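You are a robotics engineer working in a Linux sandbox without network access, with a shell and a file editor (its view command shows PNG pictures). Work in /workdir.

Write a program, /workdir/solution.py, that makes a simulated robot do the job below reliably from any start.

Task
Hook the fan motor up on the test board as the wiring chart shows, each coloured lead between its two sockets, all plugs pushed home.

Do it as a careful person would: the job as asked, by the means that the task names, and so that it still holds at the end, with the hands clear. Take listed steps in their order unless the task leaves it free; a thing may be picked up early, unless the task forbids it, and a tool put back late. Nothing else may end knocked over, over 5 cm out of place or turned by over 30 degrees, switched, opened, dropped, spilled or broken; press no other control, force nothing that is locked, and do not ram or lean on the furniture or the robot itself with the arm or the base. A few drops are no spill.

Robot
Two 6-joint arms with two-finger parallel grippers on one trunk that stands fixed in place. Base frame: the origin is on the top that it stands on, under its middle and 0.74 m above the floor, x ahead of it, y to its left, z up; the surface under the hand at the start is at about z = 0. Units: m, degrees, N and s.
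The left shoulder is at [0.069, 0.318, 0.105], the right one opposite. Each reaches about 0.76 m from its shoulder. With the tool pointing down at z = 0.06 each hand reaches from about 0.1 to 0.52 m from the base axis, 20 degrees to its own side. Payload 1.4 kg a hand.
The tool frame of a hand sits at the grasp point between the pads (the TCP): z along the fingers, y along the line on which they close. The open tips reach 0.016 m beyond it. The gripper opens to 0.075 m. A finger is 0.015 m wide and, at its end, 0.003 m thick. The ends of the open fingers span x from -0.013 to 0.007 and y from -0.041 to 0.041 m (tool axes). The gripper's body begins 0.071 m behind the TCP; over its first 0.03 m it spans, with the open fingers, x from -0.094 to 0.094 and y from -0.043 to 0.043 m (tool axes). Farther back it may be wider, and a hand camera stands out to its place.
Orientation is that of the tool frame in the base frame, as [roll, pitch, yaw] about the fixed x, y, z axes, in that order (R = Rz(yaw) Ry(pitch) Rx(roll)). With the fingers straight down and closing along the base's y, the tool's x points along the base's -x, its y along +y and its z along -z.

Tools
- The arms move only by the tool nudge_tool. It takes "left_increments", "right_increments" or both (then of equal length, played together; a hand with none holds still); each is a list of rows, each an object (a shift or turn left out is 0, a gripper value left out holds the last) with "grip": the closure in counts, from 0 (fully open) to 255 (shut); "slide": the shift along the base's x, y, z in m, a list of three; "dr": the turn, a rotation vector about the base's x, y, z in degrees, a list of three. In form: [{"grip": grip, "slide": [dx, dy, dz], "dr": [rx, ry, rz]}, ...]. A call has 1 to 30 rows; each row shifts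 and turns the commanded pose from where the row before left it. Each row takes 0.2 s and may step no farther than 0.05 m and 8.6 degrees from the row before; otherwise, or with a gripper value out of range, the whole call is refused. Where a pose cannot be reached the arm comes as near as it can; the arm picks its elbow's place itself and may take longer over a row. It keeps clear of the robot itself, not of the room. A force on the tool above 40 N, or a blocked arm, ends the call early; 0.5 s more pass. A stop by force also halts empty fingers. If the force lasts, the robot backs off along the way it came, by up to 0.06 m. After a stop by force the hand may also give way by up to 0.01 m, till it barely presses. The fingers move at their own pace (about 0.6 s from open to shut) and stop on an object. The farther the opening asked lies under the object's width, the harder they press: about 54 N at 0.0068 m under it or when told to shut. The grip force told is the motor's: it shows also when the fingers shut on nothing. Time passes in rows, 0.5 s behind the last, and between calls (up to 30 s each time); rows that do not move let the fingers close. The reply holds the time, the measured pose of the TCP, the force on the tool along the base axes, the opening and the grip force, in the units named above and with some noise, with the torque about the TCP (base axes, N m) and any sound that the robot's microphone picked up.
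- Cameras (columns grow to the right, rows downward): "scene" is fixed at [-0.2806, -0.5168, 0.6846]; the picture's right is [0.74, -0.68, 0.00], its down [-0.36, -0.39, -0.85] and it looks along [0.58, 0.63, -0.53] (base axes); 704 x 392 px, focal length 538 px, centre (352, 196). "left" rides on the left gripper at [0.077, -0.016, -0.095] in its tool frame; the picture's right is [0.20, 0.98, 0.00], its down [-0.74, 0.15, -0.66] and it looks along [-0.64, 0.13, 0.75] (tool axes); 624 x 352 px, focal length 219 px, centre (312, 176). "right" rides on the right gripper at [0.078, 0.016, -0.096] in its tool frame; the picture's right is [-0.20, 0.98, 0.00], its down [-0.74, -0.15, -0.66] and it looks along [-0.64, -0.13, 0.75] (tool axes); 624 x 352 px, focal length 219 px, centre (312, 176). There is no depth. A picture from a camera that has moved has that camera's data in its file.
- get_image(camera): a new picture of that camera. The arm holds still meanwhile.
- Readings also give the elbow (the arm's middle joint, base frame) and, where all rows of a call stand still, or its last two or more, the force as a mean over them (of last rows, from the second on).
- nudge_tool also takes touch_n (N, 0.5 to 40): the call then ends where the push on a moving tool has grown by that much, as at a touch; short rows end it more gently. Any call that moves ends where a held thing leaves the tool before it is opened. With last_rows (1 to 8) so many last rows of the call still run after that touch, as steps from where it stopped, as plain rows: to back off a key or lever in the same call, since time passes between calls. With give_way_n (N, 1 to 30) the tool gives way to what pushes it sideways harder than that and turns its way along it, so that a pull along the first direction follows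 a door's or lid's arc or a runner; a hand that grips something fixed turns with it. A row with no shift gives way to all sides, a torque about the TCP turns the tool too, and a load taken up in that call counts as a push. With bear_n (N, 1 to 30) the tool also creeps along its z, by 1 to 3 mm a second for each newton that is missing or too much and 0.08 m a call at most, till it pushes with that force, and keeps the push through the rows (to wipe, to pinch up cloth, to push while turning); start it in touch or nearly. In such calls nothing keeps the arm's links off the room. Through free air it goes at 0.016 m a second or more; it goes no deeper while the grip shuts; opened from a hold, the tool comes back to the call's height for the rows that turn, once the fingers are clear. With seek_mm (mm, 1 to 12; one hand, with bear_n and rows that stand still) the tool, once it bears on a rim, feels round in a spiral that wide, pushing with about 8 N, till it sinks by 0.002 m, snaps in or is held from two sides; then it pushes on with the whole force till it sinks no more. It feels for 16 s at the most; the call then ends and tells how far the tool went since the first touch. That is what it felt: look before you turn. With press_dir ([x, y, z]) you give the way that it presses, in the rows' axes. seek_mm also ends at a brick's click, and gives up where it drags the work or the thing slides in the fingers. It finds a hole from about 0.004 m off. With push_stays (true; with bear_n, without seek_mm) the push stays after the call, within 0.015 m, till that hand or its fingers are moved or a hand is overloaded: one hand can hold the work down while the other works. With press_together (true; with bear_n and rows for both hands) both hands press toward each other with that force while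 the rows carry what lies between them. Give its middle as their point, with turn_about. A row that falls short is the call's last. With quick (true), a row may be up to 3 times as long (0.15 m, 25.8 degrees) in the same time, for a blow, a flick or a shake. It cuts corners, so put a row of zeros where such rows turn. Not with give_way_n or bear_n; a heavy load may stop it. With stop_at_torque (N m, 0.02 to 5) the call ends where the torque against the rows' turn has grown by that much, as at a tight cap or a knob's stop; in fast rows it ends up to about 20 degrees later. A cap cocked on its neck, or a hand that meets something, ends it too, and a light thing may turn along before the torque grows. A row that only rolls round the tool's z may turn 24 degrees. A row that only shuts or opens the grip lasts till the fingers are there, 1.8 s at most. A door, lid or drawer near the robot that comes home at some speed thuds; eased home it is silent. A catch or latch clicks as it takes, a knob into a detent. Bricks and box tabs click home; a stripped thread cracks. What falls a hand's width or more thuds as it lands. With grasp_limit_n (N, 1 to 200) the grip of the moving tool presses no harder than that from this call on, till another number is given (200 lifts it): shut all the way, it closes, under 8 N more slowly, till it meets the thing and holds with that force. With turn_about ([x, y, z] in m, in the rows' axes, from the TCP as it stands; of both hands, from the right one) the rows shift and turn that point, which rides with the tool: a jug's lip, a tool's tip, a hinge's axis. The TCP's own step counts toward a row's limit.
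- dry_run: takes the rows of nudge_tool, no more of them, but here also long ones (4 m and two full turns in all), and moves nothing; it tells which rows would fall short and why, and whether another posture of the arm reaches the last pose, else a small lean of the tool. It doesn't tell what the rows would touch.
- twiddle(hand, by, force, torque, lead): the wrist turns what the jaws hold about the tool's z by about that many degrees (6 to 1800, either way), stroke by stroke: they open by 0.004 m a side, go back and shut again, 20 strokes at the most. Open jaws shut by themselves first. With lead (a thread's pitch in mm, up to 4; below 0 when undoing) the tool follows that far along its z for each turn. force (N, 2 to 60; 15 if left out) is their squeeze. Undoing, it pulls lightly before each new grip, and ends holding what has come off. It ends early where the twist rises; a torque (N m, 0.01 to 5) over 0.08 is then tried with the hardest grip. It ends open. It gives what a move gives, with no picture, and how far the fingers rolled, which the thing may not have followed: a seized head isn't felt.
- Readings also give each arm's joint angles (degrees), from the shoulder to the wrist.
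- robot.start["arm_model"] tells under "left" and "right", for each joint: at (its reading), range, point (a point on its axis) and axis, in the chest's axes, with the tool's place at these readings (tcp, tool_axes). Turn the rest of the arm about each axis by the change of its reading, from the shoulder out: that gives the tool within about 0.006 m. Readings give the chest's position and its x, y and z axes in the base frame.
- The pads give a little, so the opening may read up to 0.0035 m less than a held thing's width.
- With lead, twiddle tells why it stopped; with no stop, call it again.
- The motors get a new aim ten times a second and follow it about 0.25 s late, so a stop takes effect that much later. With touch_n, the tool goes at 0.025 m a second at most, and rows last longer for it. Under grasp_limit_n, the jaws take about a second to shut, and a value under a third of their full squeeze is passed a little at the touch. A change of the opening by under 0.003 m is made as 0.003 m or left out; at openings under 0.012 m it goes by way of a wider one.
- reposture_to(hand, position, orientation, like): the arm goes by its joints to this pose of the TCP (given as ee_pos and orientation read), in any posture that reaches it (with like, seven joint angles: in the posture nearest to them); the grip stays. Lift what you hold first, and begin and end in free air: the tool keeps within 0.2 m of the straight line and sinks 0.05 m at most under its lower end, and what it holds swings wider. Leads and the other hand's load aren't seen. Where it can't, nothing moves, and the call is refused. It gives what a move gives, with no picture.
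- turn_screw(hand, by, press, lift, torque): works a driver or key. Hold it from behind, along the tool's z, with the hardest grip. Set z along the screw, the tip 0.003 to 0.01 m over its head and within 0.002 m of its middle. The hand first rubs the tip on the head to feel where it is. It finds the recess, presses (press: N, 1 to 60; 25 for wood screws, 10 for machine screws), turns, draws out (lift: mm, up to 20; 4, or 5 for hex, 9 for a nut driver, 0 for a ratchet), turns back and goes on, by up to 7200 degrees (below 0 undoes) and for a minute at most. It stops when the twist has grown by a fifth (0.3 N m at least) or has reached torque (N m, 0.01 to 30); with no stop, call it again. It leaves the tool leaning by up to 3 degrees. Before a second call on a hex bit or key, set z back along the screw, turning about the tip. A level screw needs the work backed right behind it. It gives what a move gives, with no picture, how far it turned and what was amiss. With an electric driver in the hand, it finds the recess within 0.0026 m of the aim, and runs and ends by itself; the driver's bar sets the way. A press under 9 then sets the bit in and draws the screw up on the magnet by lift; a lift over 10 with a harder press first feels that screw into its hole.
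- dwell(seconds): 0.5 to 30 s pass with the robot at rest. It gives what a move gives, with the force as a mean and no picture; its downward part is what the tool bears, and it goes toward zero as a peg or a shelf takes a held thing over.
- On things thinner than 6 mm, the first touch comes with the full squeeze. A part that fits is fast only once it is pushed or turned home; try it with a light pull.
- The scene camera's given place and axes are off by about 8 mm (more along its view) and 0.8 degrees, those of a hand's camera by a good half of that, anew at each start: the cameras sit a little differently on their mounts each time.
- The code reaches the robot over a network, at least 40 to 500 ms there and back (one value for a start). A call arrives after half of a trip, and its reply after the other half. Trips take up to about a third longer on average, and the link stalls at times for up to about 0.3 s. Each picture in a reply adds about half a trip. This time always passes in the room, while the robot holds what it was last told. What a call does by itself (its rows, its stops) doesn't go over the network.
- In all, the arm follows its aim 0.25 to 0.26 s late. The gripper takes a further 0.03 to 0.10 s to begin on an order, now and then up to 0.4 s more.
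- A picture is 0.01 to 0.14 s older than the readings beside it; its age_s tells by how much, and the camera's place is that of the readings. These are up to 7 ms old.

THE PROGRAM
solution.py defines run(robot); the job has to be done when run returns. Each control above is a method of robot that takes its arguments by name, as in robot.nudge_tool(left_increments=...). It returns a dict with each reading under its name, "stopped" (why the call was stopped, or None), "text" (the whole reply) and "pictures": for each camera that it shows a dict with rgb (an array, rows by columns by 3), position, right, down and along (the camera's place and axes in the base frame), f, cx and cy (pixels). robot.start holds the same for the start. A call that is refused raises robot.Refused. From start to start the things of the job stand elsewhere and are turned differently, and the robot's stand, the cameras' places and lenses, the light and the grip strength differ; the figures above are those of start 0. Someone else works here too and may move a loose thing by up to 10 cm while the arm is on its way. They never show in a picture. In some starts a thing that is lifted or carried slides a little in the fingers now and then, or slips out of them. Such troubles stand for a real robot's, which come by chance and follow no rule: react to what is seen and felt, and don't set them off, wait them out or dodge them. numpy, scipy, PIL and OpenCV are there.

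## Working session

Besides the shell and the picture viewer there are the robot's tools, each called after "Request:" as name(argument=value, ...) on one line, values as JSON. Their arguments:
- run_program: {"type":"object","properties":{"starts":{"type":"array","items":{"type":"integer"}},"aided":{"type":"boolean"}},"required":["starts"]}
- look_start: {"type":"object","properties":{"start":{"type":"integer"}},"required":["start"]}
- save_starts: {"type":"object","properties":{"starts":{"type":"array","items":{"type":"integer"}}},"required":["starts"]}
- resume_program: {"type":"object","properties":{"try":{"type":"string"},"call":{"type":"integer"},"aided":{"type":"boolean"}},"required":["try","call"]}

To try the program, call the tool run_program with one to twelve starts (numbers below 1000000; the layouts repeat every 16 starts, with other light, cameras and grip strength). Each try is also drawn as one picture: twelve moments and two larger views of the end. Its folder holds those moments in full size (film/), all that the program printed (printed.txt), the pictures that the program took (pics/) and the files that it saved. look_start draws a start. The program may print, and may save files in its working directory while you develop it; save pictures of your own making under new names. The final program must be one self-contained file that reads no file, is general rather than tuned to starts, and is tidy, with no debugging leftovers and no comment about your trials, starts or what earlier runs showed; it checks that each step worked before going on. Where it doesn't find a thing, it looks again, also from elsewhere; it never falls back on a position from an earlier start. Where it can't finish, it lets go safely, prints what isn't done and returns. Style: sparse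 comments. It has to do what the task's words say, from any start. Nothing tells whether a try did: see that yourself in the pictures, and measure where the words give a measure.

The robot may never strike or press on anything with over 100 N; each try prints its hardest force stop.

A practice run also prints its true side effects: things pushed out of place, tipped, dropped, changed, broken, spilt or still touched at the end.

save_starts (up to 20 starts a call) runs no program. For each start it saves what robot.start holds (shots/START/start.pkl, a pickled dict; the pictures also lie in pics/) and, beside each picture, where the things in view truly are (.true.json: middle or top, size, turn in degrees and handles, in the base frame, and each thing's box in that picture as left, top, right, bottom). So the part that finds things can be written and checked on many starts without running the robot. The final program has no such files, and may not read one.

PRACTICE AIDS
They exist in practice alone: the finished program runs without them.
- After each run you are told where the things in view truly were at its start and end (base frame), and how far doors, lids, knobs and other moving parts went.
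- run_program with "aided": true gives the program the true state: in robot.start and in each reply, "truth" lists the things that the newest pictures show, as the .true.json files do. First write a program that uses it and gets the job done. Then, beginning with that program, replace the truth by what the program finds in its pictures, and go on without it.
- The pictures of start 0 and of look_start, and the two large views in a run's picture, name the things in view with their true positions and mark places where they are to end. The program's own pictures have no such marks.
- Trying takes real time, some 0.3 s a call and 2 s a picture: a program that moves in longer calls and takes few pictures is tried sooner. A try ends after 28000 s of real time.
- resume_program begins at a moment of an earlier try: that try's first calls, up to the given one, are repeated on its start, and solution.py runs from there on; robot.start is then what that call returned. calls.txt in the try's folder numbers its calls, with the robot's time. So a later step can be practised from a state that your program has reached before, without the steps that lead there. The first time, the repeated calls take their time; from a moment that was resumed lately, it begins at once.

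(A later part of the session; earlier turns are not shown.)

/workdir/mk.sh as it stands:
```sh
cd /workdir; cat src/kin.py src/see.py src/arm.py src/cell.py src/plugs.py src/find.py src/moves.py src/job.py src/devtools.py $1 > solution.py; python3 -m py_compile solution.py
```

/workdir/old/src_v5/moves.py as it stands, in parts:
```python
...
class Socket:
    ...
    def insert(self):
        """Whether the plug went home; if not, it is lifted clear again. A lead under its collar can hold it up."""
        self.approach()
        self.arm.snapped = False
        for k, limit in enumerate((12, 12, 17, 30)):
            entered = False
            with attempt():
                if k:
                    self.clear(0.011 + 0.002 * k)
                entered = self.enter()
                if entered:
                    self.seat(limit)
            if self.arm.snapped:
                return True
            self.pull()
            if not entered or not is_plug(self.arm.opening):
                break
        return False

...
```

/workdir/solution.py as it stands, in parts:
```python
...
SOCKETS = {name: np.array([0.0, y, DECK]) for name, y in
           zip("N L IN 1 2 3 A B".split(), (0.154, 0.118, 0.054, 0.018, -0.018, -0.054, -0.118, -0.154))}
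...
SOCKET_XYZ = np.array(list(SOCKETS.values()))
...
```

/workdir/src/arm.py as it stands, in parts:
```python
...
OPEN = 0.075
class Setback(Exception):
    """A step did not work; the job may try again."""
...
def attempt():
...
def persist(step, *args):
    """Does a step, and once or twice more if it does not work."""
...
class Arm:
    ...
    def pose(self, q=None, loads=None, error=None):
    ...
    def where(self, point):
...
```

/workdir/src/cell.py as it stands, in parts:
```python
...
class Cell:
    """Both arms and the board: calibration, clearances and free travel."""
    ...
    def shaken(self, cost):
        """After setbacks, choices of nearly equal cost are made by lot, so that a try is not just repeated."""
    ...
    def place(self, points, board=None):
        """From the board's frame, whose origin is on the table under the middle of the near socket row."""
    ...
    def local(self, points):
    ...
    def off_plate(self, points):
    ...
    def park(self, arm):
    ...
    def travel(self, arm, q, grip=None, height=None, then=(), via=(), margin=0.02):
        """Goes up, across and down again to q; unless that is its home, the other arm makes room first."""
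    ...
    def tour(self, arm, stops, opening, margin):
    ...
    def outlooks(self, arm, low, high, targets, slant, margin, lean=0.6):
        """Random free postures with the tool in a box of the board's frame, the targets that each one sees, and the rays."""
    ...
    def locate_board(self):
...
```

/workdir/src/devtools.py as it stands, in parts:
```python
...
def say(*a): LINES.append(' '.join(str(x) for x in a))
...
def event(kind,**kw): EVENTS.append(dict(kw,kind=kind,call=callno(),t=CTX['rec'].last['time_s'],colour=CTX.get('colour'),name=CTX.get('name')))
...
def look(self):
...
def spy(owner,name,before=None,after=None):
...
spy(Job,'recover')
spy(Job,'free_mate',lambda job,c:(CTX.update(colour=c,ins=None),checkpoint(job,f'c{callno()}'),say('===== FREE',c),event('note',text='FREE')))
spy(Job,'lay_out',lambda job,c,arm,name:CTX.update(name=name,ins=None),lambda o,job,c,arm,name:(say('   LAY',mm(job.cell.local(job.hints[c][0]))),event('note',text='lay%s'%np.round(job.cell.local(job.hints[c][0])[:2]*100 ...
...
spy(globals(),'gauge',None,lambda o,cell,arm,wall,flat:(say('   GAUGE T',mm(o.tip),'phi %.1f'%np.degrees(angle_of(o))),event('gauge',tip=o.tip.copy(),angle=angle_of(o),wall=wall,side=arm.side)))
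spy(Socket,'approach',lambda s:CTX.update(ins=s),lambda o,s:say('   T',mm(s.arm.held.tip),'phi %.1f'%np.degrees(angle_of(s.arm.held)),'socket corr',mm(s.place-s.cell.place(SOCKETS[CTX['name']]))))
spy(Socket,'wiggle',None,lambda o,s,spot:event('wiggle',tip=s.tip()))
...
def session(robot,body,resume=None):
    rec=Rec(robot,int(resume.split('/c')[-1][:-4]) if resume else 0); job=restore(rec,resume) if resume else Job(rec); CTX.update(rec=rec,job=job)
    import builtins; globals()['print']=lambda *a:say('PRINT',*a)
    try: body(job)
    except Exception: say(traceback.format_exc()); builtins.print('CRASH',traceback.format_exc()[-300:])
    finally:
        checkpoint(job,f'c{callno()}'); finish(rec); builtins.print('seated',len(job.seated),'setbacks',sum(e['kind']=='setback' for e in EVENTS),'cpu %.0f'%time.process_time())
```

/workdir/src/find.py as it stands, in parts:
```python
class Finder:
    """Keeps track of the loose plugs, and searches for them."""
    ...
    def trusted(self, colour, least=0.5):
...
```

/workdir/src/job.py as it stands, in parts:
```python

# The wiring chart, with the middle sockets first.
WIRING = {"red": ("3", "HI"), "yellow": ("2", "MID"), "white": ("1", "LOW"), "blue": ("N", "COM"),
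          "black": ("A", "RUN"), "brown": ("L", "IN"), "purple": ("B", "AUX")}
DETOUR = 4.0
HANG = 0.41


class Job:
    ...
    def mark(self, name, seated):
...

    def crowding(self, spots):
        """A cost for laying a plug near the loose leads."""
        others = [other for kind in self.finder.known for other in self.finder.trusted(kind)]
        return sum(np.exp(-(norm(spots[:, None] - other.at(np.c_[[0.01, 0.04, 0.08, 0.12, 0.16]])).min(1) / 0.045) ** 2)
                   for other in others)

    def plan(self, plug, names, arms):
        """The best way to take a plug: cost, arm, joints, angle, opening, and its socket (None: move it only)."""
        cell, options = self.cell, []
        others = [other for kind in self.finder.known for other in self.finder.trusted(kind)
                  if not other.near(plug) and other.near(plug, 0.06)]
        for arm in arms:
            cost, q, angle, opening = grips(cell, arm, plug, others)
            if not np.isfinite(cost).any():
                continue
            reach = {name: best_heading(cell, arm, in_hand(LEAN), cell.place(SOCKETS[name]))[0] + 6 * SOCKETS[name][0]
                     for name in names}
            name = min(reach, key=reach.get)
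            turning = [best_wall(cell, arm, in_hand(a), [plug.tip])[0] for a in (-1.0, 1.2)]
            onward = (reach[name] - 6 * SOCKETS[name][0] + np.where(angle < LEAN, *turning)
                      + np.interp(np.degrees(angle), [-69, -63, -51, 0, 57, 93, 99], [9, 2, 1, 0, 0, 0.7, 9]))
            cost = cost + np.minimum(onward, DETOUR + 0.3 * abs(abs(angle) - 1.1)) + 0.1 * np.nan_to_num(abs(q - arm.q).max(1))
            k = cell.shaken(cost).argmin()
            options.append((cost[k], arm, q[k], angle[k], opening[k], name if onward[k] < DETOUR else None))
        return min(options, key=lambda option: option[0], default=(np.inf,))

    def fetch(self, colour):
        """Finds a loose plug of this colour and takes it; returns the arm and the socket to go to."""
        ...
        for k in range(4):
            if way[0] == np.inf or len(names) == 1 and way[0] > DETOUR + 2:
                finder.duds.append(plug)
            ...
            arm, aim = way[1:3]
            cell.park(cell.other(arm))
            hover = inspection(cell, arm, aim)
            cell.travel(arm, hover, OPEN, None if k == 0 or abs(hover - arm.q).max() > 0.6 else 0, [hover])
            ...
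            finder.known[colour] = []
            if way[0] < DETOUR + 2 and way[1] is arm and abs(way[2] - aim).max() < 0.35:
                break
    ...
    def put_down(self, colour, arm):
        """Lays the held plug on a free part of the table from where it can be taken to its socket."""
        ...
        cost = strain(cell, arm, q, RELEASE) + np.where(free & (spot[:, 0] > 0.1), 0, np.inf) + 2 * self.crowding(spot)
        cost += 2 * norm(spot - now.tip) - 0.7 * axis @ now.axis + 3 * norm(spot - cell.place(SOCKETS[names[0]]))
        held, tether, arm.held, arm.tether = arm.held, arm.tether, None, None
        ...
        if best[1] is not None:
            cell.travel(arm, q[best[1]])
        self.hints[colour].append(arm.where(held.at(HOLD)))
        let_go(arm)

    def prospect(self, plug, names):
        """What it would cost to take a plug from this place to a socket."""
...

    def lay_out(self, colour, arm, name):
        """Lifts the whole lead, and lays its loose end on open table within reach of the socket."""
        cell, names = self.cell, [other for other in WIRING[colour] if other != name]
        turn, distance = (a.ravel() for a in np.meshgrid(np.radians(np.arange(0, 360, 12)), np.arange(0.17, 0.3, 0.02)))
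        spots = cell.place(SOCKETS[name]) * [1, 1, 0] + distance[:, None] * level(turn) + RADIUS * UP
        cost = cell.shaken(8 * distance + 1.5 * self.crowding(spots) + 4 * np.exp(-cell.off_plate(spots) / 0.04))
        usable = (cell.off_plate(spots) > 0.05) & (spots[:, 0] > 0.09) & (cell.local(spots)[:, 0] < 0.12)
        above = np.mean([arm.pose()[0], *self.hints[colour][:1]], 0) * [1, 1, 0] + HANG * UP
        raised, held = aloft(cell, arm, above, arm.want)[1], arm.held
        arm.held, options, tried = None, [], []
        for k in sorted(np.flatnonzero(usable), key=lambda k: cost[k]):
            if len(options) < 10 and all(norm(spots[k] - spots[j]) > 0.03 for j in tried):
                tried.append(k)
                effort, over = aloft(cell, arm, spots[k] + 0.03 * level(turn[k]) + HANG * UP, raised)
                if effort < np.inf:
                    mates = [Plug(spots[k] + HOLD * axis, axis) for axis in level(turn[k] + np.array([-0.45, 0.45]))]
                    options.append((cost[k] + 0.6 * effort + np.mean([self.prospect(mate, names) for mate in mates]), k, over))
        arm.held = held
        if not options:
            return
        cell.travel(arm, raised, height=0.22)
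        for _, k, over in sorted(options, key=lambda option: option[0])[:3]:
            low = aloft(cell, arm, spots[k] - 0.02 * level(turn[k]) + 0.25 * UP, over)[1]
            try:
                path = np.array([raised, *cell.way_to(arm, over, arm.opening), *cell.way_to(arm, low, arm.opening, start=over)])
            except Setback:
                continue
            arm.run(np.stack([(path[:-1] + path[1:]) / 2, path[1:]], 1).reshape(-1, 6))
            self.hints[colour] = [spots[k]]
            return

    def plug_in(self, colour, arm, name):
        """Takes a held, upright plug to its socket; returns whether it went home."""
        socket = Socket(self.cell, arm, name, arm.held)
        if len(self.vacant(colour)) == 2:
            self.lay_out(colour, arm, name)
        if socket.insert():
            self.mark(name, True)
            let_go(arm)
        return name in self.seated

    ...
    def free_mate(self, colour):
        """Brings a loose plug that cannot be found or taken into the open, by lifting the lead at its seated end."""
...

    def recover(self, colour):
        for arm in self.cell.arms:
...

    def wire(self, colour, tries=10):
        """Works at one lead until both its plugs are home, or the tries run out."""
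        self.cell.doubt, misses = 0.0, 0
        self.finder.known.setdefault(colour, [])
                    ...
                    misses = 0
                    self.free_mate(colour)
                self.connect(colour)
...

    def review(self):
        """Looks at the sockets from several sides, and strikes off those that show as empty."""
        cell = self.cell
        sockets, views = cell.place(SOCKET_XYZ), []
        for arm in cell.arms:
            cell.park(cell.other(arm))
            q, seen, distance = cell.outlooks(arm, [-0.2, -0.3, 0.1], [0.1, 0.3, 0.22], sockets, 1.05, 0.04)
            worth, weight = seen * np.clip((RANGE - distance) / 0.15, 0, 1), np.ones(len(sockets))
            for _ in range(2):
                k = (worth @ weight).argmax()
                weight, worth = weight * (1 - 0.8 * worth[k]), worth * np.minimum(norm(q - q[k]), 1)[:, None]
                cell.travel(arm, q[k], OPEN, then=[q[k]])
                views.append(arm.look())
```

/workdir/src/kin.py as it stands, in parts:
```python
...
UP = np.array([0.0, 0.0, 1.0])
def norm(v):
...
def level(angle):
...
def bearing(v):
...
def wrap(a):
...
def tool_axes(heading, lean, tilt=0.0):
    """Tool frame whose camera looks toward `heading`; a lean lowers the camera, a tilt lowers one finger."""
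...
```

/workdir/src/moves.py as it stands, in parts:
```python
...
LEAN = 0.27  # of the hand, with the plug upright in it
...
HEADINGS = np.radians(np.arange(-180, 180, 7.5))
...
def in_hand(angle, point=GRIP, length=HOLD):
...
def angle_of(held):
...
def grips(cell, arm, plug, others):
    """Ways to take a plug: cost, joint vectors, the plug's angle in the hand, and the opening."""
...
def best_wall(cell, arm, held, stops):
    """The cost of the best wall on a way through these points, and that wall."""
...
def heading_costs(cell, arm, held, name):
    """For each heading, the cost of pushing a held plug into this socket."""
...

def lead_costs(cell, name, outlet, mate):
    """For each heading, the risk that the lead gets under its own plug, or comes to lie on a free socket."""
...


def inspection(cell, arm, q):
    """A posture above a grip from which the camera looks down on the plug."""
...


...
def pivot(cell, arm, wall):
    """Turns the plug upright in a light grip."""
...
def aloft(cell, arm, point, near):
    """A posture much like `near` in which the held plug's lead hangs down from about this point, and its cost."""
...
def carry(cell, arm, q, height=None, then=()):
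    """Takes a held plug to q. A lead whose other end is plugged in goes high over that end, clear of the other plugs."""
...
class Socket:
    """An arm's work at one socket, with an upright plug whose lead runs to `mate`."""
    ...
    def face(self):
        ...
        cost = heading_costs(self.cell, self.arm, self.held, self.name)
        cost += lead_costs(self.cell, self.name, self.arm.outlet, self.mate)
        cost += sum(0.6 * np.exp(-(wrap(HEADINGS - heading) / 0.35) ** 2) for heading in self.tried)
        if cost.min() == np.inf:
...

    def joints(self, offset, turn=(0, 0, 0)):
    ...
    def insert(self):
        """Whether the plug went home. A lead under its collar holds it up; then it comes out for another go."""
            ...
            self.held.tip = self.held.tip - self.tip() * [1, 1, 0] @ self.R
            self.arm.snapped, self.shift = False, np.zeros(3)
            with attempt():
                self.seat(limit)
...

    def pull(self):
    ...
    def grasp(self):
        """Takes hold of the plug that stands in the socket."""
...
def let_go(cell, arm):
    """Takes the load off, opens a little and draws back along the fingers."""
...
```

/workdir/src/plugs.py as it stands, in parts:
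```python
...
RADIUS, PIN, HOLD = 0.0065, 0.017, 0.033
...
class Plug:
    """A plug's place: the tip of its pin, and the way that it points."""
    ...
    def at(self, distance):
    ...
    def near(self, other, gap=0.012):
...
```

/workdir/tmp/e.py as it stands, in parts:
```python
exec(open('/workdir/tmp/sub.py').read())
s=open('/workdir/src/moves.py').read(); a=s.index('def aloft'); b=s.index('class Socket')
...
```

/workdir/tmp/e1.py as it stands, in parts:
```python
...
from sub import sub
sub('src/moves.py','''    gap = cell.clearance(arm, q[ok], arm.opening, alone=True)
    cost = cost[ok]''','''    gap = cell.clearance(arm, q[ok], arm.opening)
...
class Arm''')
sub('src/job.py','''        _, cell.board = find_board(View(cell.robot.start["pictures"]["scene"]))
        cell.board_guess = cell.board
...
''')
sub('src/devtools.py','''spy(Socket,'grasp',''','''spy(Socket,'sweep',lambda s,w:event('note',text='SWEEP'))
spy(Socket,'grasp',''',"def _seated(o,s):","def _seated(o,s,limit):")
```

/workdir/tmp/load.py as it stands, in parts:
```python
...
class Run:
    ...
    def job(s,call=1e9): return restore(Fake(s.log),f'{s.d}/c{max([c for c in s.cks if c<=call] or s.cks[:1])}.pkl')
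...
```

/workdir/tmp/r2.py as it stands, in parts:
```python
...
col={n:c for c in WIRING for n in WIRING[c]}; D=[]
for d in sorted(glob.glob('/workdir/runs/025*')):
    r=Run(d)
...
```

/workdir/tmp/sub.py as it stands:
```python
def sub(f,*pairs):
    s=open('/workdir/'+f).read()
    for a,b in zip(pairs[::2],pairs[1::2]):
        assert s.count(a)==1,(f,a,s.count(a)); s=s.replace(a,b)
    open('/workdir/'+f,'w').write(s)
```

```bash
cd /workdir && python3 - <<'EOF'
exec(open('tmp/sub.py').read())
s=open('src/moves.py').read()
a=s.index('def lead_costs'); b=s.index('def inspection')
s=s[:a]+'''def pinch_costs(cell, name, outlet, mate):
    """For each heading, the risk that the lead, on its way to `mate`, gets under its own plug."""
    return 2 * np.maximum(0.3 - outlet * level(bearing(mate - cell.socket(name))) @ level(HEADINGS).T, 0)


def slack_costs(cell, name, outlet):
    """For each heading, the risk that the finished lead comes to lie on a free socket."""
    heap = cell.socket(name) + 0.06 * outlet * level(HEADINGS)
    return sum(0.7 * np.exp(-(norm(heap - cell.socket(other)) / 0.06) ** 2)
               for other in sorted(SOCKETS.keys() - cell.seated - {name, MATES[name]}))


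'''+s[b:]
open('src/moves.py','w').write(s)
sub('src/moves.py','''        cost += lead_costs(self.cell, self.name, self.arm.outlet, self.mate)
''','''        cost += pinch_costs(self.cell, self.name, self.arm.outlet, self.mate)
        cost += slack_costs(self.cell, self.name, self.arm.outlet) * (MATES[self.name] in self.cell.seated)
''','''            self.arm.snapped, self.shift = False, np.zeros(3)
''','''            self.arm.snapped = False
''')
s=open('src/job.py').read()
a=s.index('# The wiring chart'); b=s.index('    def crowding')
s=s[:a]+'''DETOUR = 4.0  # the cost of laying a plug down and taking it anew
HANG = 0.41


class Job:
    def __init__(self, robot):
        self.cell, self.hints, self.detour = Cell(robot), {colour: [] for colour in WIRING}, DETOUR
        self.finder, self.sense = None, 1

    def prepare(self):
        cell = self.cell
        cell.locate_board()
        for arm in cell.arms:
            persist(cell.calibrate, arm)
        self.finder, self.sense = Finder(cell), 1 if cell.board[1] > -0.03 else -1

    def order(self):
        """The leads from one end of the board to the other, toward the arm that is nearer."""
        return sorted(WIRING, key=lambda colour: self.sense * SOCKETS[WIRING[colour][0]][1])

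    def vacant(self, colour):
        names = [name for name in WIRING[colour] if name not in self.cell.seated]
        return sorted(names, key=lambda name: (SOCKETS[name][0], self.sense * SOCKETS[name][1]))

    def anchor(self, colour):
        """Where the lead leaves its seated plug, if it has one."""
        return next((self.cell.socket(name) + 0.04 * UP for name in WIRING[colour] if name in self.cell.seated), None)

'''+s[b:]
a=s.index('    def plan(self'); b=s.index('    def fetch(self')
s=s[:a]+'''    def onward(self, arm, outlet, names):
        """The best socket for a plug in this hand, and what it costs to bring the plug home there."""
        cell, options = self.cell, []
        for k, name in enumerate(names):
            cost = heading_costs(cell, arm, in_hand(LEAN), name)
            if len(names) == 1:
                cost += 0.5 * (pinch_costs(cell, name, outlet, cell.socket(MATES[name])) + slack_costs(cell, name, outlet))
            options.append((cost.min() + 1.5 * k, name))
        return min(options)

    def plan(self, plug, names, arms):
        """The best way to take a plug: cost, arm, joints, angle, opening, and its socket (None: move it only)."""
        cell, options = self.cell, []
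        others = [other for kind in self.finder.known for other in self.finder.trusted(kind)
                  if not other.near(plug) and other.near(plug, 0.06)]
        for arm in arms:
            cost, q, angle, opening = grips(cell, arm, plug, others)
            if not np.isfinite(cost).any():
                continue
            (back, _), (forth, name) = (self.onward(arm, outlet, names) for outlet in (-1, 1))
            back, forth = (rest + best_wall(cell, arm, in_hand(a), [plug.tip])[0] for rest, a in ((back, -1.0), (forth, 1.2)))
            onward = np.where(angle < 0, back, forth) + np.interp(np.degrees(angle), *TURN_RISK)
            cost = cost + np.minimum(onward, self.detour + 0.3 * abs(abs(angle) - 1.1))
            k = cell.shaken(cost + 0.1 * np.nan_to_num(abs(q - arm.q).max(1))).argmin()
            options.append((cost[k], arm, q[k], angle[k], opening[k], name if onward[k] < self.detour else None))
        return min(options, key=lambda option: option[0], default=(np.inf,))

'''+s[b:]
a=s.index('    def lay_out(self'); b=s.index('    def recover(self')
s=s[:a]+'''    def lay_out(self, colour, arm, name):
        """Lifts the whole lead, and lays its loose end on open table within reach of the socket."""
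        cell, socket, held = self.cell, self.cell.socket(name), arm.held
        turn, distance = (a.ravel() for a in np.meshgrid(np.radians(np.arange(0, 360, 12)), np.arange(0.15, 0.29, 0.02)))
        spots = socket * [1, 1, 0] + distance[:, None] * level(turn) + RADIUS * UP
        span = norm((spots[:, None] - socket - 0.058 * arm.outlet * level(HEADINGS))[..., :2])
        costs = heading_costs(cell, arm, held, name) + pinch_costs(cell, name, arm.outlet, spots)
        costs += (np.maximum(span - 0.17, 0) / 0.035) ** 2
        cost = cell.shaken(costs.min(1) + 1.5 * self.crowding(spots) + 4 * np.exp(-cell.off_plate(spots) / 0.04))
        usable = (cell.off_plate(spots) > 0.05) & (spots[:, 0] > 0.09) & (cell.local(spots)[:, 0] < 0.12) & (cost < np.inf)
        R = tool_axes(HEADINGS[costs.argmin(1)], angle_of(held))
        final = arm.joints(socket + 0.06 * UP - R @ held.tip, R)
        above = np.mean([arm.pose()[0], *self.hints[colour][:1]], 0) * [1, 1, 0] + HANG * UP
        raised = aloft(cell, arm, above, arm.want)[1]
        arm.held, options, tried = None, [], []
        for k in sorted(np.flatnonzero(usable), key=lambda k: cost[k]):
            if len(options) < 10 and all(norm(spots[k] - spots[j]) > 0.03 for j in tried):
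                tried.append(k)
                effort, over = aloft(cell, arm, spots[k] + 0.03 * level(turn[k]) + HANG * UP, final[k])
                if effort < np.inf:
                    mates = [Plug(spots[k] + HOLD * axis, axis) for axis in level(turn[k] + np.array([-0.4, 0.4]))]
                    options.append((cost[k] + 0.6 * effort + np.mean([self.prospect(mate, [MATES[name]]) for mate in mates]), k, over))
        arm.held = held
        if options:
            cell.travel(arm, raised, height=0.22)
        for _, k, over in sorted(options, key=lambda option: option[0])[:3]:
            low = aloft(cell, arm, spots[k] - 0.02 * level(turn[k]) + 0.25 * UP, (over + final[k]) / 2)[1]
            try:
                path = np.array([raised, *cell.tour(arm, [raised, over, low], arm.opening, 0.035)])
            except Setback:
                continue
            arm.run(np.stack([(path[:-1] + path[1:]) / 2, path[1:]], 1).reshape(-1, 6))
            self.hints[colour] = [spots[k]]
            return

    def mate(self, colour, name):
        """Where the lead of the plug for this socket runs to."""
        if MATES[name] in self.cell.seated:
            return self.cell.socket(MATES[name])
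        return self.hints[colour][0] if self.hints[colour] else np.zeros(3)

    def plug_in(self, colour, arm, name):
        """Takes a held, upright plug to its socket and pushes it home."""
        arm.tether = self.anchor(colour)
        if arm.tether is None:
            self.lay_out(colour, arm, name)
        if not Socket(self.cell, arm, name, arm.held, self.mate(colour, name)).insert():
            raise Setback(f"the {colour} plug did not get into socket {name}")
        self.cell.mark(name, True)
        let_go(self.cell, arm)

    def connect(self, colour):
        """Brings one loose plug of this lead into a socket."""
        cell = self.cell
        arm, name = self.fetch(colour)
        if name is not None:
            cost, wall = best_wall(cell, arm, arm.held, [arm.pose()[0] if arm.tether is None else arm.tether])
            if cost < np.inf:
                pivot(cell, arm, wall)
                return self.plug_in(colour, arm, name)
        self.detour += 1.5
        self.put_down(colour, arm)

    def take_seated(self, colour, name):
        """Takes hold of the plug that stands in a socket."""
        cell = self.cell
        arm = min(cell.arms, key=lambda arm: cell.shaken(heading_costs(cell, arm, in_hand(LEAN), name).min()))
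        socket = Socket(cell, arm, name, in_hand(LEAN), self.mate(colour, name))
        socket.grasp()
        return socket

    def reseat(self, colour, name):
        """Pulls a plug and puts it in again; a loose mate that was hard to find or take is brought into the open."""
        socket = self.take_seated(colour, name)
        self.cell.mark(name, False)
        socket.pull()
        self.plug_in(colour, socket.arm, name)

'''+s[b:]
a=s.index('    def review(self')
s=s[:a]+'''    def review(self):
        """Looks at the sockets from several sides, and strikes off those that show as empty."""
        cell, options = self.cell, []
        sockets = cell.place(SOCKET_XYZ)
        for arm in cell.arms:
            q, seen, rays = cell.outlooks(arm, [-0.12, -0.28, 0.08], [0.2, 0.28, 0.17], sockets, 1.15, 0.02, 1.0)
            options += [(arm, *option) for option in zip(q, seen * (0.2 * norm(rays[..., :2]) / norm(rays) ** 2) ** 2, bearing(rays))]
        arms, q, worth, sides = zip(*options)
        q, worth, sides, need = np.array(q), np.minimum(worth, 1), np.array(sides), np.ones(len(sockets))
        for _ in range(8):
            k = (worth @ need * [math.exp(-0.1 * abs(posture - arm.q).max()) for arm, posture in zip(arms, q)]).argmax()
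            need = need * (1 - 0.75 * worth[k])
            worth = worth * (1 - 0.9 * worth[k] * np.exp(-(wrap(sides - sides[k]) / 0.4) ** 2))
            cell.travel(arms[k], q[k], OPEN, then=[q[k]])
            arms[k].look()
'''
open('src/job.py','w').write(s)
sub('src/job.py','HANG = 0.41\n','''HANG = 0.41
TURN_RISK = (-69, -63, -51, 0, 57, 69, 75, 81, 87), (9, 2.2, 1.2, 0, 0, 0.2, 0.9, 2.5, 9)  # by the plug's angle in the hand
''',
'''            cell.park(cell.other(arm))
            hover''','''            hover''',
'''            cell.travel(arm, q[best[1]])
''','''            carry(cell, arm, q[best[1]])
''',
'''        self.hints[colour].append(arm.where(held.at(HOLD)))
        let_go(arm)''','''        self.hints[colour].append(arm.where(held.at(HOLD)))
        let_go(cell, arm)''',
'''                    let_go(arm)''','''                    let_go(self.cell, arm)''',
'''way[0] > DETOUR + 2:''','''way[0] > self.detour + 3:''',
'''way[0] < DETOUR + 2 and''','''way[0] < self.detour + 3 and''',
'''self.cell.doubt, misses = 0.0, 0''','''self.cell.doubt, self.detour, misses = 0.0, DETOUR, 0''',
'''                    self.free_mate(colour)''','''                    self.reseat(colour, MATES[self.vacant(colour)[0]])''',
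'''cell.place(SOCKETS[names[0]])''','''cell.socket(names[0])''')
sub('src/devtools.py',"spy(Job,'free_mate',lambda job,c:","spy(Job,'reseat',lambda job,c,name:","CTX.update(colour=c,ins=None),checkpoint","CTX.update(colour=c,name=name,ins=None),checkpoint","len(job.seated)","len(job.cell.seated)",
"spy(Socket,'approach',lambda s:CTX.update(ins=s),","spy(Socket,'face',None,lambda o,s:(say('   FACE %.0f'%np.degrees(s.tried[-1]),'outlet',s.arm.outlet,'mate at %.0f'%np.degrees(bearing(s.mate-s.place))),event('note',text='h%.0f/%.0f'%(np.degrees(s.tried[-1]),np.degrees(bearing(s.mate-s.place))))))\nspy(Socket,'approach',lambda s:CTX.update(ins=s),")
EOF
cat > exp/j2.py <<'EOF'
def run(robot):
    def body(job):
        job.prepare()
        for colour in job.order():
            job.wire(colour,8)
        with attempt(): job.review()
        for arm in job.cell.arms: job.cell.park(arm)
    session(robot,body)
EOF
cat tmp/k1.py; ls shots | head -30; ls shots/0 shots/0/pics; python3 -c "
import json;print(json.load(open('/workdir/shots/0/pics/000_scene.true.json'))[:3])" 2>&1 | cut -c1-700
```

```text
exec(open('/workdir/tmp/load.py').read()); exec(open('/workdir/sim.py').read())
import time
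for s in map(int,sys.argv[1:]):
    sim=Sim(s); job=Job(sim); cell=job.cell; cell.board=find_board(View(sim.start['pictures']['scene']))[1]; job.finder=Finder(cell); out=[]; t0=time.time()
    for a in cell.arms: cell.park(a)
    for c,(name,n2) in WIRING.items():
        cs=[best_heading(cell,a,in_hand(LEAN),cell.place(SOCKETS[name]))[0] for a in cell.arms]; arm=cell.arms[np.argmin(cs)]
        cell.park(cell.other(arm)); arm.held=in_hand(LEAN); arm.opening=.012; sim.op[arm.side]=.012
        side=1 if c in('red','white','black','brown') else -1
        job.hints[c]=[cell.place([.05,.25*side,0])]
        try:
            cost,wall=best_wall(cell,arm,in_hand(1.2),[job.hints[c][0]]); cell.travel(arm,pivot_path(cell,arm,in_hand(1.2),wall)[0]); n=sim.n; t=sim.t; sim.trace=[]
            job.lay_out(c,arm,name); spot=job.hints[c][0]; tr=np.array([p+R@OUTLET for k,p,R in sim.trace if k==arm.side]); top=tr[tr[:,2]>.36]
            ax=unit((spot-cell.place(SOCKETS[name]))*[1,1,0]); arm.held=None; w=job.plan(Plug(spot+HOLD*ax,ax),[n2],cell.arms)
            out.append(f"{name}{arm.side[0]}{np.round(cell.local(spot)[:2]*100).astype(int)} n{sim.n-n} {sim.t-t:.0f}s miss{norm((top-spot-.04*ax)[:,:2]).min()*100 if len(top) else -1:.0f} c{w[0]:.1f}"+(f"/{np.degrees(w[3]):.0f}" if len(w)>1 else ''))
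        except Setback as e: out.append(name+' '+str(e))
        arm.held=None
    print(s,cell.board[:2].round(2),' | '.join(out),f'cpu {time.time()-t0:.0f}',flush=True)
0
1
10
11
12
13
14
15
2
3
4
5
6
7
8
9
shots/0:
pics
start.pkl

shots/0/pics:
000_left.json
000_left.png
000_left.true.json
000_right.json
000_right.png
000_right.true.json
000_scene.json
000_scene.png
000_scene.true.json
Traceback (most recent call last):
  File "<string>", line 2, in <module>
    import json;print(json.load(open('/workdir/shots/0/pics/000_scene.true.json'))[:3])
                      ~~~~~~~~~~~~~~~~~~~~~~~~~~~~~~~~~~~~~~~~~~~~~~~~~~~~~~~~~~~~^^^^
KeyError: slice(None, 3, None)
```

```bash
cd /workdir && python3 - <<'EOF'
exec(open('tmp/sub.py').read())
sub('src/job.py','''            (back, _), (forth, name) = (self.onward(arm, outlet, names) for outlet in (-1, 1))
            back, forth = (rest + best_wall(cell, arm, in_hand(a), [plug.tip])[0] for rest, a in ((back, -1.0), (forth, 1.2)))
            onward = np.where(angle < 0, back, forth) + np.interp(np.degrees(angle), *TURN_RISK)
''','''            rest, name = zip(*(self.onward(arm, outlet, names) for outlet in (-1, 1)))
            rest = np.add(rest, [best_wall(cell, arm, in_hand(a), [plug.tip])[0] for a in (-1.0, 1.2)])
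            onward = np.where(angle < 0, *rest) + np.interp(np.degrees(angle), *TURN_RISK)
''','name if onward[k] < self.detour else None','name[int(angle[k] > 0)] if onward[k] < self.detour else None',
'''        cell = self.cell
        arm = min(cell.arms, key=lambda arm: cell.shaken(heading_costs(cell, arm, in_hand(LEAN), name).min()))
        socket = Socket(cell, arm, name, in_hand(LEAN), self.mate(colour, name))
        socket.grasp()
        return socket
''','''        cell = self.cell
        cell.mark(name, False)
        try:
            arm = min(cell.arms, key=lambda arm: cell.shaken(heading_costs(cell, arm, in_hand(LEAN), name).min()))
            socket = Socket(cell, arm, name, in_hand(LEAN), self.mate(colour, name))
            socket.grasp()
        except Setback:
            cell.mark(name, True)
            raise
        return socket
''','''        self.cell.mark(name, False)
        socket.pull()''','''        socket.pull()''')
import json
d=json.load(open('shots/0/pics/000_scene.true.json')); print({k:(v[:2] if isinstance(v,list) else v) for k,v in d.items()})
import pickle,glob
# initial plug poses as my own finder saw them, per layout
print([ (x[-3:]) for x in sorted(glob.glob('runs/025*'))])
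EOF
```

```text
{'time_s': 0.0, 'things': [{'name': 'brown patch lead', 'centre': [0.314, 0.638, 0.003], 'corners': [[0.286, 0.704, 0.002], [0.313, 0.549, 0.007], [0.35, 0.557, 0.007], [0.315, 0.712, 0.002]], 'top_z': 0.007, 'box': [195, 152, 245, 173]}, {'name': 'brown banana plug', 'centre': [0.318, 0.522, 0.007], 'size': [0.013, 0.013, 0.055], 'yaw': 7.0, 'tilt': 90, 'foot_top_z': [0.0, 0.013], 'box': [234, 172, 251, 180]}]}
['100', '101', '102', '103', '104', '105', '106', '108', '110', '111', '113', 't99']
```

```bash
cd /workdir && ls && wc -l src/*.py devtools.py sim.py && cat mk.sh && cat exp/j2.py
```

```text
__pycache__
dev.py
exp
lst.py
mg.py
mk.sh
mont.py
old
pics
runs
sh.py
shots
sim.py
solution.py
src
start0
tmp
  179 src/arm.py
   45 src/base0.py
  271 src/cell.py
  101 src/devtools.py
   53 src/expbase.py
   53 src/find.py
  262 src/job.py
  109 src/kin.py
  352 src/moves.py
  171 src/plugs.py
  146 src/see.py
   25 sim.py
 1767 totalwc: devtools.py: No such file or directory
```

```bash
cd /workdir && cat src/kin.py src/arm.py
```

```text
import math
import re
from contextlib import contextmanager

import numpy as np
import cv2
from scipy.spatial.transform import Rotation

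UP = np.array([0.0, 0.0, 1.0])


def norm(v):
    return np.linalg.norm(v, axis=-1)


def unit(v):
    return v / (norm(v)[..., None] + 1e-12)


def vector(*parts):
    return np.stack(np.broadcast_arrays(*parts), -1).astype(float)


def level(angle):
    return vector(np.cos(angle), np.sin(angle), 0)


def bearing(v):
    return np.arctan2(v[..., 1], v[..., 0])


def wrap(a):
    return (a + math.pi) % (2 * math.pi) - math.pi


def rot(vec):
    return Rotation.from_rotvec(vec).as_matrix()


def rotvec(R):
    return Rotation.from_matrix(R).as_rotvec()


def tool_axes(heading, lean, tilt=0.0):
    """Tool frame whose camera looks toward `heading`; a lean lowers the camera, a tilt lowers one finger."""
    return Rotation.from_euler("ZXY", vector(heading, tilt, -lean)).as_matrix() * [-1, 1, -1]


class Chain:
    """Kinematics of one arm, from the robot's own arm model. Poses and joint vectors may come in stacks."""

    def __init__(self, model, chest):
        self.used = [i for i, axis in enumerate(model["axis"]) if np.linalg.norm(axis) > 0.5]
        self.axis = unit(np.array(model["axis"])[self.used])
        self.point = np.array([model["point"][i] for i in self.used]) + chest
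        self.at = np.radians([model["at"][i] for i in self.used])
        self.lo, self.hi = np.radians([model["range"][i] for i in self.used]).T
        self.tcp = np.array(model["tcp"]) + chest
        self.axes = Rotation.from_matrix(np.array(model["tool_axes"]).T).as_matrix()
        self.base = self.point[0] * [1, 1, 0]
        z = self.axes[:, 2]
        along = np.linalg.lstsq(np.c_[z, -self.axis[4]], self.point[4] - self.point[5], rcond=None)[0][0]
        wrist = self.point[5] + along * z
        self.wrist = (wrist - self.tcp) @ self.axes
        self.shoulder = norm((self.point[1] - self.base)[:2]), self.point[1][2]
        self.links = norm(np.diff([*self.point[1:4], wrist], axis=0))
        self.zero = self._angles(self.tcp, self.axes)
        self.sign = np.sign(wrap(self._angles(*self.forward(self.at + 0.01 * np.eye(6))) - self.zero).diagonal())

    def frames(self, q):
        """Tool pose, and a point on each joint's axis with that axis."""
        angle = (q - self.at)[..., None, None]
        cross = np.cross(np.eye(3), self.axis[:, None])
        steps = np.eye(3) + np.sin(angle) * cross + (1 - np.cos(angle)) * (cross @ cross)
        R, p = np.eye(3), np.broadcast_to(self.point[0], (*steps.shape[:-3], 3))
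        points, axes = [], []
        for i, link in enumerate(np.diff(self.point, axis=0, append=[self.tcp])):
            R = R @ steps[..., i, :, :]
            points.append(p)
            axes.append(R @ self.axis[i])
            p = p + R @ link
        return p, R @ self.axes, np.stack(points, -2), np.stack(axes, -2)

    def forward(self, q):
        return self.frames(q)[:2]

    def _angles(self, p, R):
        w = p + R @ self.wrist - self.base
        turn, z = bearing(w), R[..., 2]
        pitch = np.arctan2((z * level(turn)).sum(-1), -z[..., 2])
        swing = np.arcsin(np.clip((z * level(turn + math.pi / 2)).sum(-1), -1, 1))
        a, b, c = self.links
        r = norm(w[..., :2]) - c * np.sin(pitch) - self.shoulder[0]
        h = w[..., 2] + c * np.cos(pitch) - self.shoulder[1]
        d = np.hypot(r, h)
        d = np.where((d > abs(a - b) + 1e-3) & (d < a + b - 1e-4), d, np.nan)
        upper = np.arctan2(h, r) + np.arccos((a * a + d * d - b * b) / (2 * a * d))
        elbow = np.arccos((a * a + b * b - d * d) / (2 * a * b))
        hinge = np.cos(pitch)[..., None] * level(turn) + np.sin(pitch)[..., None] * UP
        roll = np.arctan2((R[..., 1] * hinge).sum(-1), -(R[..., 0] * hinge).sum(-1))
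        return vector(turn, upper, elbow, pitch - upper - elbow, swing, roll)

    def inverse(self, p, R):
        middle = (self.lo + self.hi) / 2
        return middle + wrap(self.at + self.sign * (self._angles(p, R) - self.zero) - middle)

    def slack(self, q):
        """Distance to the nearest joint limit, in radians; negative where out of reach."""
        return np.nan_to_num(np.minimum(q - self.lo, self.hi - q).min(-1), nan=-1.0)


# Calibration terms of an arm: joint offsets, camera shift and turn on its mount, sag, play, shift and tilt of its base.
ERROR_SIGMA = np.array([0.015] * 3 + [0.045] * 3 + [0.006] * 3 + [0.008] * 3 + [0.001, 0.002, 0.006, 0.006]
                       + [0.003] * 3 + [0.005] * 3 + [0.012] * 2)
JOINT_LAG = np.radians([0.19, 0.55, 0.55, 0.38, 0.29, 0.3])
JOINT_STIFFNESS = np.array([80, 80, 80, 11, 11, 11])
JOINT_STEP = np.radians([5, 5, 5, 7, 7, 8])
OPEN = 0.075


class Setback(Exception):
    """A step did not work; the job may try again."""


class Stranded(Setback):
    """A loose plug lies where it cannot be seen or taken."""


@contextmanager
def attempt():
    try:
        yield
    except Setback as setback:
        print(setback)


def persist(step, *args):
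    """Does a step, and once or twice more if it does not work."""
    for _ in range(2):
        with attempt():
            return step(*args)
    return step(*args)


class Arm:
    """One arm: turns readings into true poses, and true targets into rows for the robot."""

    def __init__(self, robot, side):
        self.robot, self.side = robot, side
        self.chain = Chain(robot.start["arm_model"][side], np.array(robot.start["chest position"]))
        self.error, self.sightings, self.tip_pixels = np.zeros(len(ERROR_SIGMA)), [], None
        self.play, self.way, self.trim, self.adrift = 0.0, np.zeros(6), np.zeros(6), 0
        self.held, self.tether, self.snapped, self.popped = None, None, False, False
        self.outlet = 1  # the held plug's lead leaves the fingers away from the camera; -1: toward it
        self.note(robot.start)
        self.aim, self.want, self.home = self.read, self.q, self.q
        self.lens = View(robot.start["pictures"][side])
        p, R = self.read
        self.mount = (self.lens.position - p) @ R, R.T @ self.lens.axes

    def note(self, reply):
        self.read = (np.array(reply[self.side + "_ee_pos"]),
                     Rotation.from_euler("xyz", reply[self.side + "_orientation"], degrees=True).as_matrix())
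        self.q = self.chain.inverse(*self.read)
        if np.isnan(self.q).any():
            self.q = np.radians(reply[self.side + "_joint angles"])[self.chain.used]
        self.opening = reply[self.side + "_opening"]
        self.force = np.array(reply[self.side + "_ft_force"])

    def loads(self, q):
        """Rough torques of gravity on the middle joints, their signs at the wrist, and the side of the play."""
        p, R, points, axes = self.chain.frames(q)
        lever = 10 * ((p + R @ [-0.04, 0, -0.1])[..., None, :] - points[..., 1:5, :])
        lever[..., :2, :] += 4 * (points[..., 3:4, :] - points[..., 1:3, :])
        lever[..., 0, :] += 8 * (points[..., 2, :] - points[..., 1, :])
        torque = (np.cross(UP, lever) * axes[..., 1:5, :]).sum(-1)
        return np.concatenate([torque, np.tanh(torque[..., 2:] / 0.1), np.full_like(torque[..., :1], self.play)], -1)

    @staticmethod
    def offsets(error, loads):
        return error[:6] + (error[12:19] * loads) @ np.eye(6)[[1, 2, 3, 4, 3, 4, 0]]

    def frames(self, q, loads=None, error=None):
        """True pose of the tool and places of the joints at these joint readings."""
        error = self.error if error is None else error
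        p, R, points, _ = self.chain.frames(q + self.offsets(error, self.loads(q) if loads is None else loads))
        tilt, base = rot([*error[22:], 0]), self.chain.base + error[19:22]
        return (p - self.chain.base) @ tilt.T + base, tilt @ R, (points - self.chain.base) @ tilt.T + base

    def pose(self, q=None, loads=None, error=None):
        return self.frames(self.q if q is None else q, loads, error)[:2]

    def joints(self, p, R):
        tilt, base = rot([*self.error[22:], 0]), self.chain.base + self.error[19:22]
        q = self.chain.inverse((p - base) @ tilt + self.chain.base, tilt.T @ R)
        return q - self.offsets(self.error, self.loads(q - self.error[:6]))

    def camera(self, p, R, error=None):
        error = self.error if error is None else error
        return p + R @ (self.mount[0] + error[6:9]), R @ rot(error[9:12]) @ self.mount[1]

    def look(self):
        """A new picture, placed by the calibration."""
        view = View(self.robot.get_image(camera=self.side)["pictures"][self.side])
        R = view.axes @ self.mount[1].T
        q = self.chain.inverse(view.position - R @ self.mount[0], R)
        self.q = self.q if np.isnan(q).any() else q
        view.q, view.loads, view.tool, view.opening = self.q, self.loads(self.q), self.pose(), self.opening
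        view.position, view.axes = self.camera(*view.tool)
        return view

    def play_rows(self, rows, options):
        """Makes one call, keeps track of the commanded pose, and returns what cut the call short."""
        try:
            reply = self.robot.nudge_tool(**{self.side + "_increments": rows}, **options)
        except self.robot.Refused as refusal:
            return f"refused, {refusal}"
        self.note(reply)
        heard = " ".join(line for line in reply["text"].splitlines() if line.startswith("heard"))
        self.snapped |= "snap" in heard
        self.popped |= "pop" in heard
        steps = np.array([row["slide"] + row["dr"] for row in rows])
        short = re.search(r"out of reach.*?row (\d+).*?short by ([\d.]+) m", reply["text"])
        if short:
            steps = steps[:int(short[1])]
            steps[-1] *= max(1 - float(short[2]) / (norm(steps[-1, :3]) + 1e-6), 0)
        for step in steps:
            self.aim = self.aim[0] + step[:3], rot(np.radians(step[3:])) @ self.aim[1]
        self.aim = self.read if reply["stopped"] else self.aim
        return reply["stopped"] or ("out of reach" if "out of reach" in reply["text"] else None)

    def run(self, path, grip=None, hold=0, free=True, lead=True, **options):
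        """Plays joint vectors, a row each, ahead of the joints' friction; in free air it also learns their offsets."""
        if not np.isfinite(path).all():
            raise Setback(f"the {self.side} arm cannot get there")
        rows, last = [], self.aim
        for q in path:
            step = q - self.want
            self.way = np.clip(self.way + step / 0.002, -1, 1) if lead else self.way
            self.play = float(np.clip(self.play + step[0] / 0.006, -1, 1))
            command = np.clip(q + self.trim + self.way * JOINT_LAG, self.chain.lo + 0.004, self.chain.hi - 0.004)
            p, R = self.chain.forward(command)
            shift, turn = p - last[0], rotvec(R @ last[1].T)
            n = math.ceil(max(norm(shift) / 0.049, norm(turn) / 0.148, 1e-3))
            rows += [{"slide": (shift / n).tolist(), "dr": np.degrees(turn / n).tolist()} for _ in range(n)]
            last, self.want = (p, R), q
        rows += [{"slide": [0.0] * 3, "dr": [0.0] * 3} for _ in range(hold)]
        if grip is not None:
            rows = [dict(row, grip=int(np.clip(round(255 * (1 - grip / OPEN)), 0, 255))) for row in rows]
        for i in range(0, len(rows), 30):
            trouble = self.play_rows(rows[i:i + 30], options)
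            if trouble:
                self.want, self.way, self.adrift = self.q, np.zeros(6), 4
                raise Setback(f"the {self.side} arm stopped: {trouble}")
        if free and len(path) and self.adrift:  # a stop leaves the commanded pose only roughly known
            self.aim, self.adrift = self.chain.forward(command + 0.8 * (self.q - self.want)), self.adrift - 1
        elif free and len(path):
            self.trim = np.clip(self.trim + 0.6 * np.clip(self.want - self.q, -0.012, 0.012), -0.04, 0.04)

    def line(self, p, R, step=0.025, start=None):
        """Joint vectors along the straight way to this pose."""
        p0, R0 = self.pose(self.want if start is None else start)
        turn = rotvec(R @ R0.T)
        n = math.ceil(max(norm(p - p0) / step, norm(turn) / 0.13, 1e-3))
        t = np.arange(1, n + 1)[:, None] / n
        path = self.joints(p0 + t * (p - p0), rot(t * turn) @ R0)
        if self.chain.slack(path).min() < 0.005:
            raise Setback(f"the {self.side} arm cannot go straight there")
        return list(path)

    @staticmethod
    def run_up(path):
        """Backs every joint off first, so that friction acts the same way all along the path."""
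        return [path[0], path[0] - np.where(path[-1] - path[0] < -0.002, -0.012, 0.012), *path]

    def press(self, q, point, force):
        """The joint aims that make the soft arm, at q, push with this force at a point of the tool's frame."""
        p, R, points, axes = self.chain.frames(q)
        return q + (np.cross((p + R @ point)[..., None, :] - points, force) * axes).sum(-1) / JOINT_STIFFNESS

    def where(self, point):
        p, R = self.pose()
        return p + R @ point


def sweep(q0, q1):
    n = math.ceil(max((abs(q1 - q0) / JOINT_STEP).max(), 1e-3))
    return [q0 + (q1 - q0) * k / n for k in range(1, n + 1)]
```

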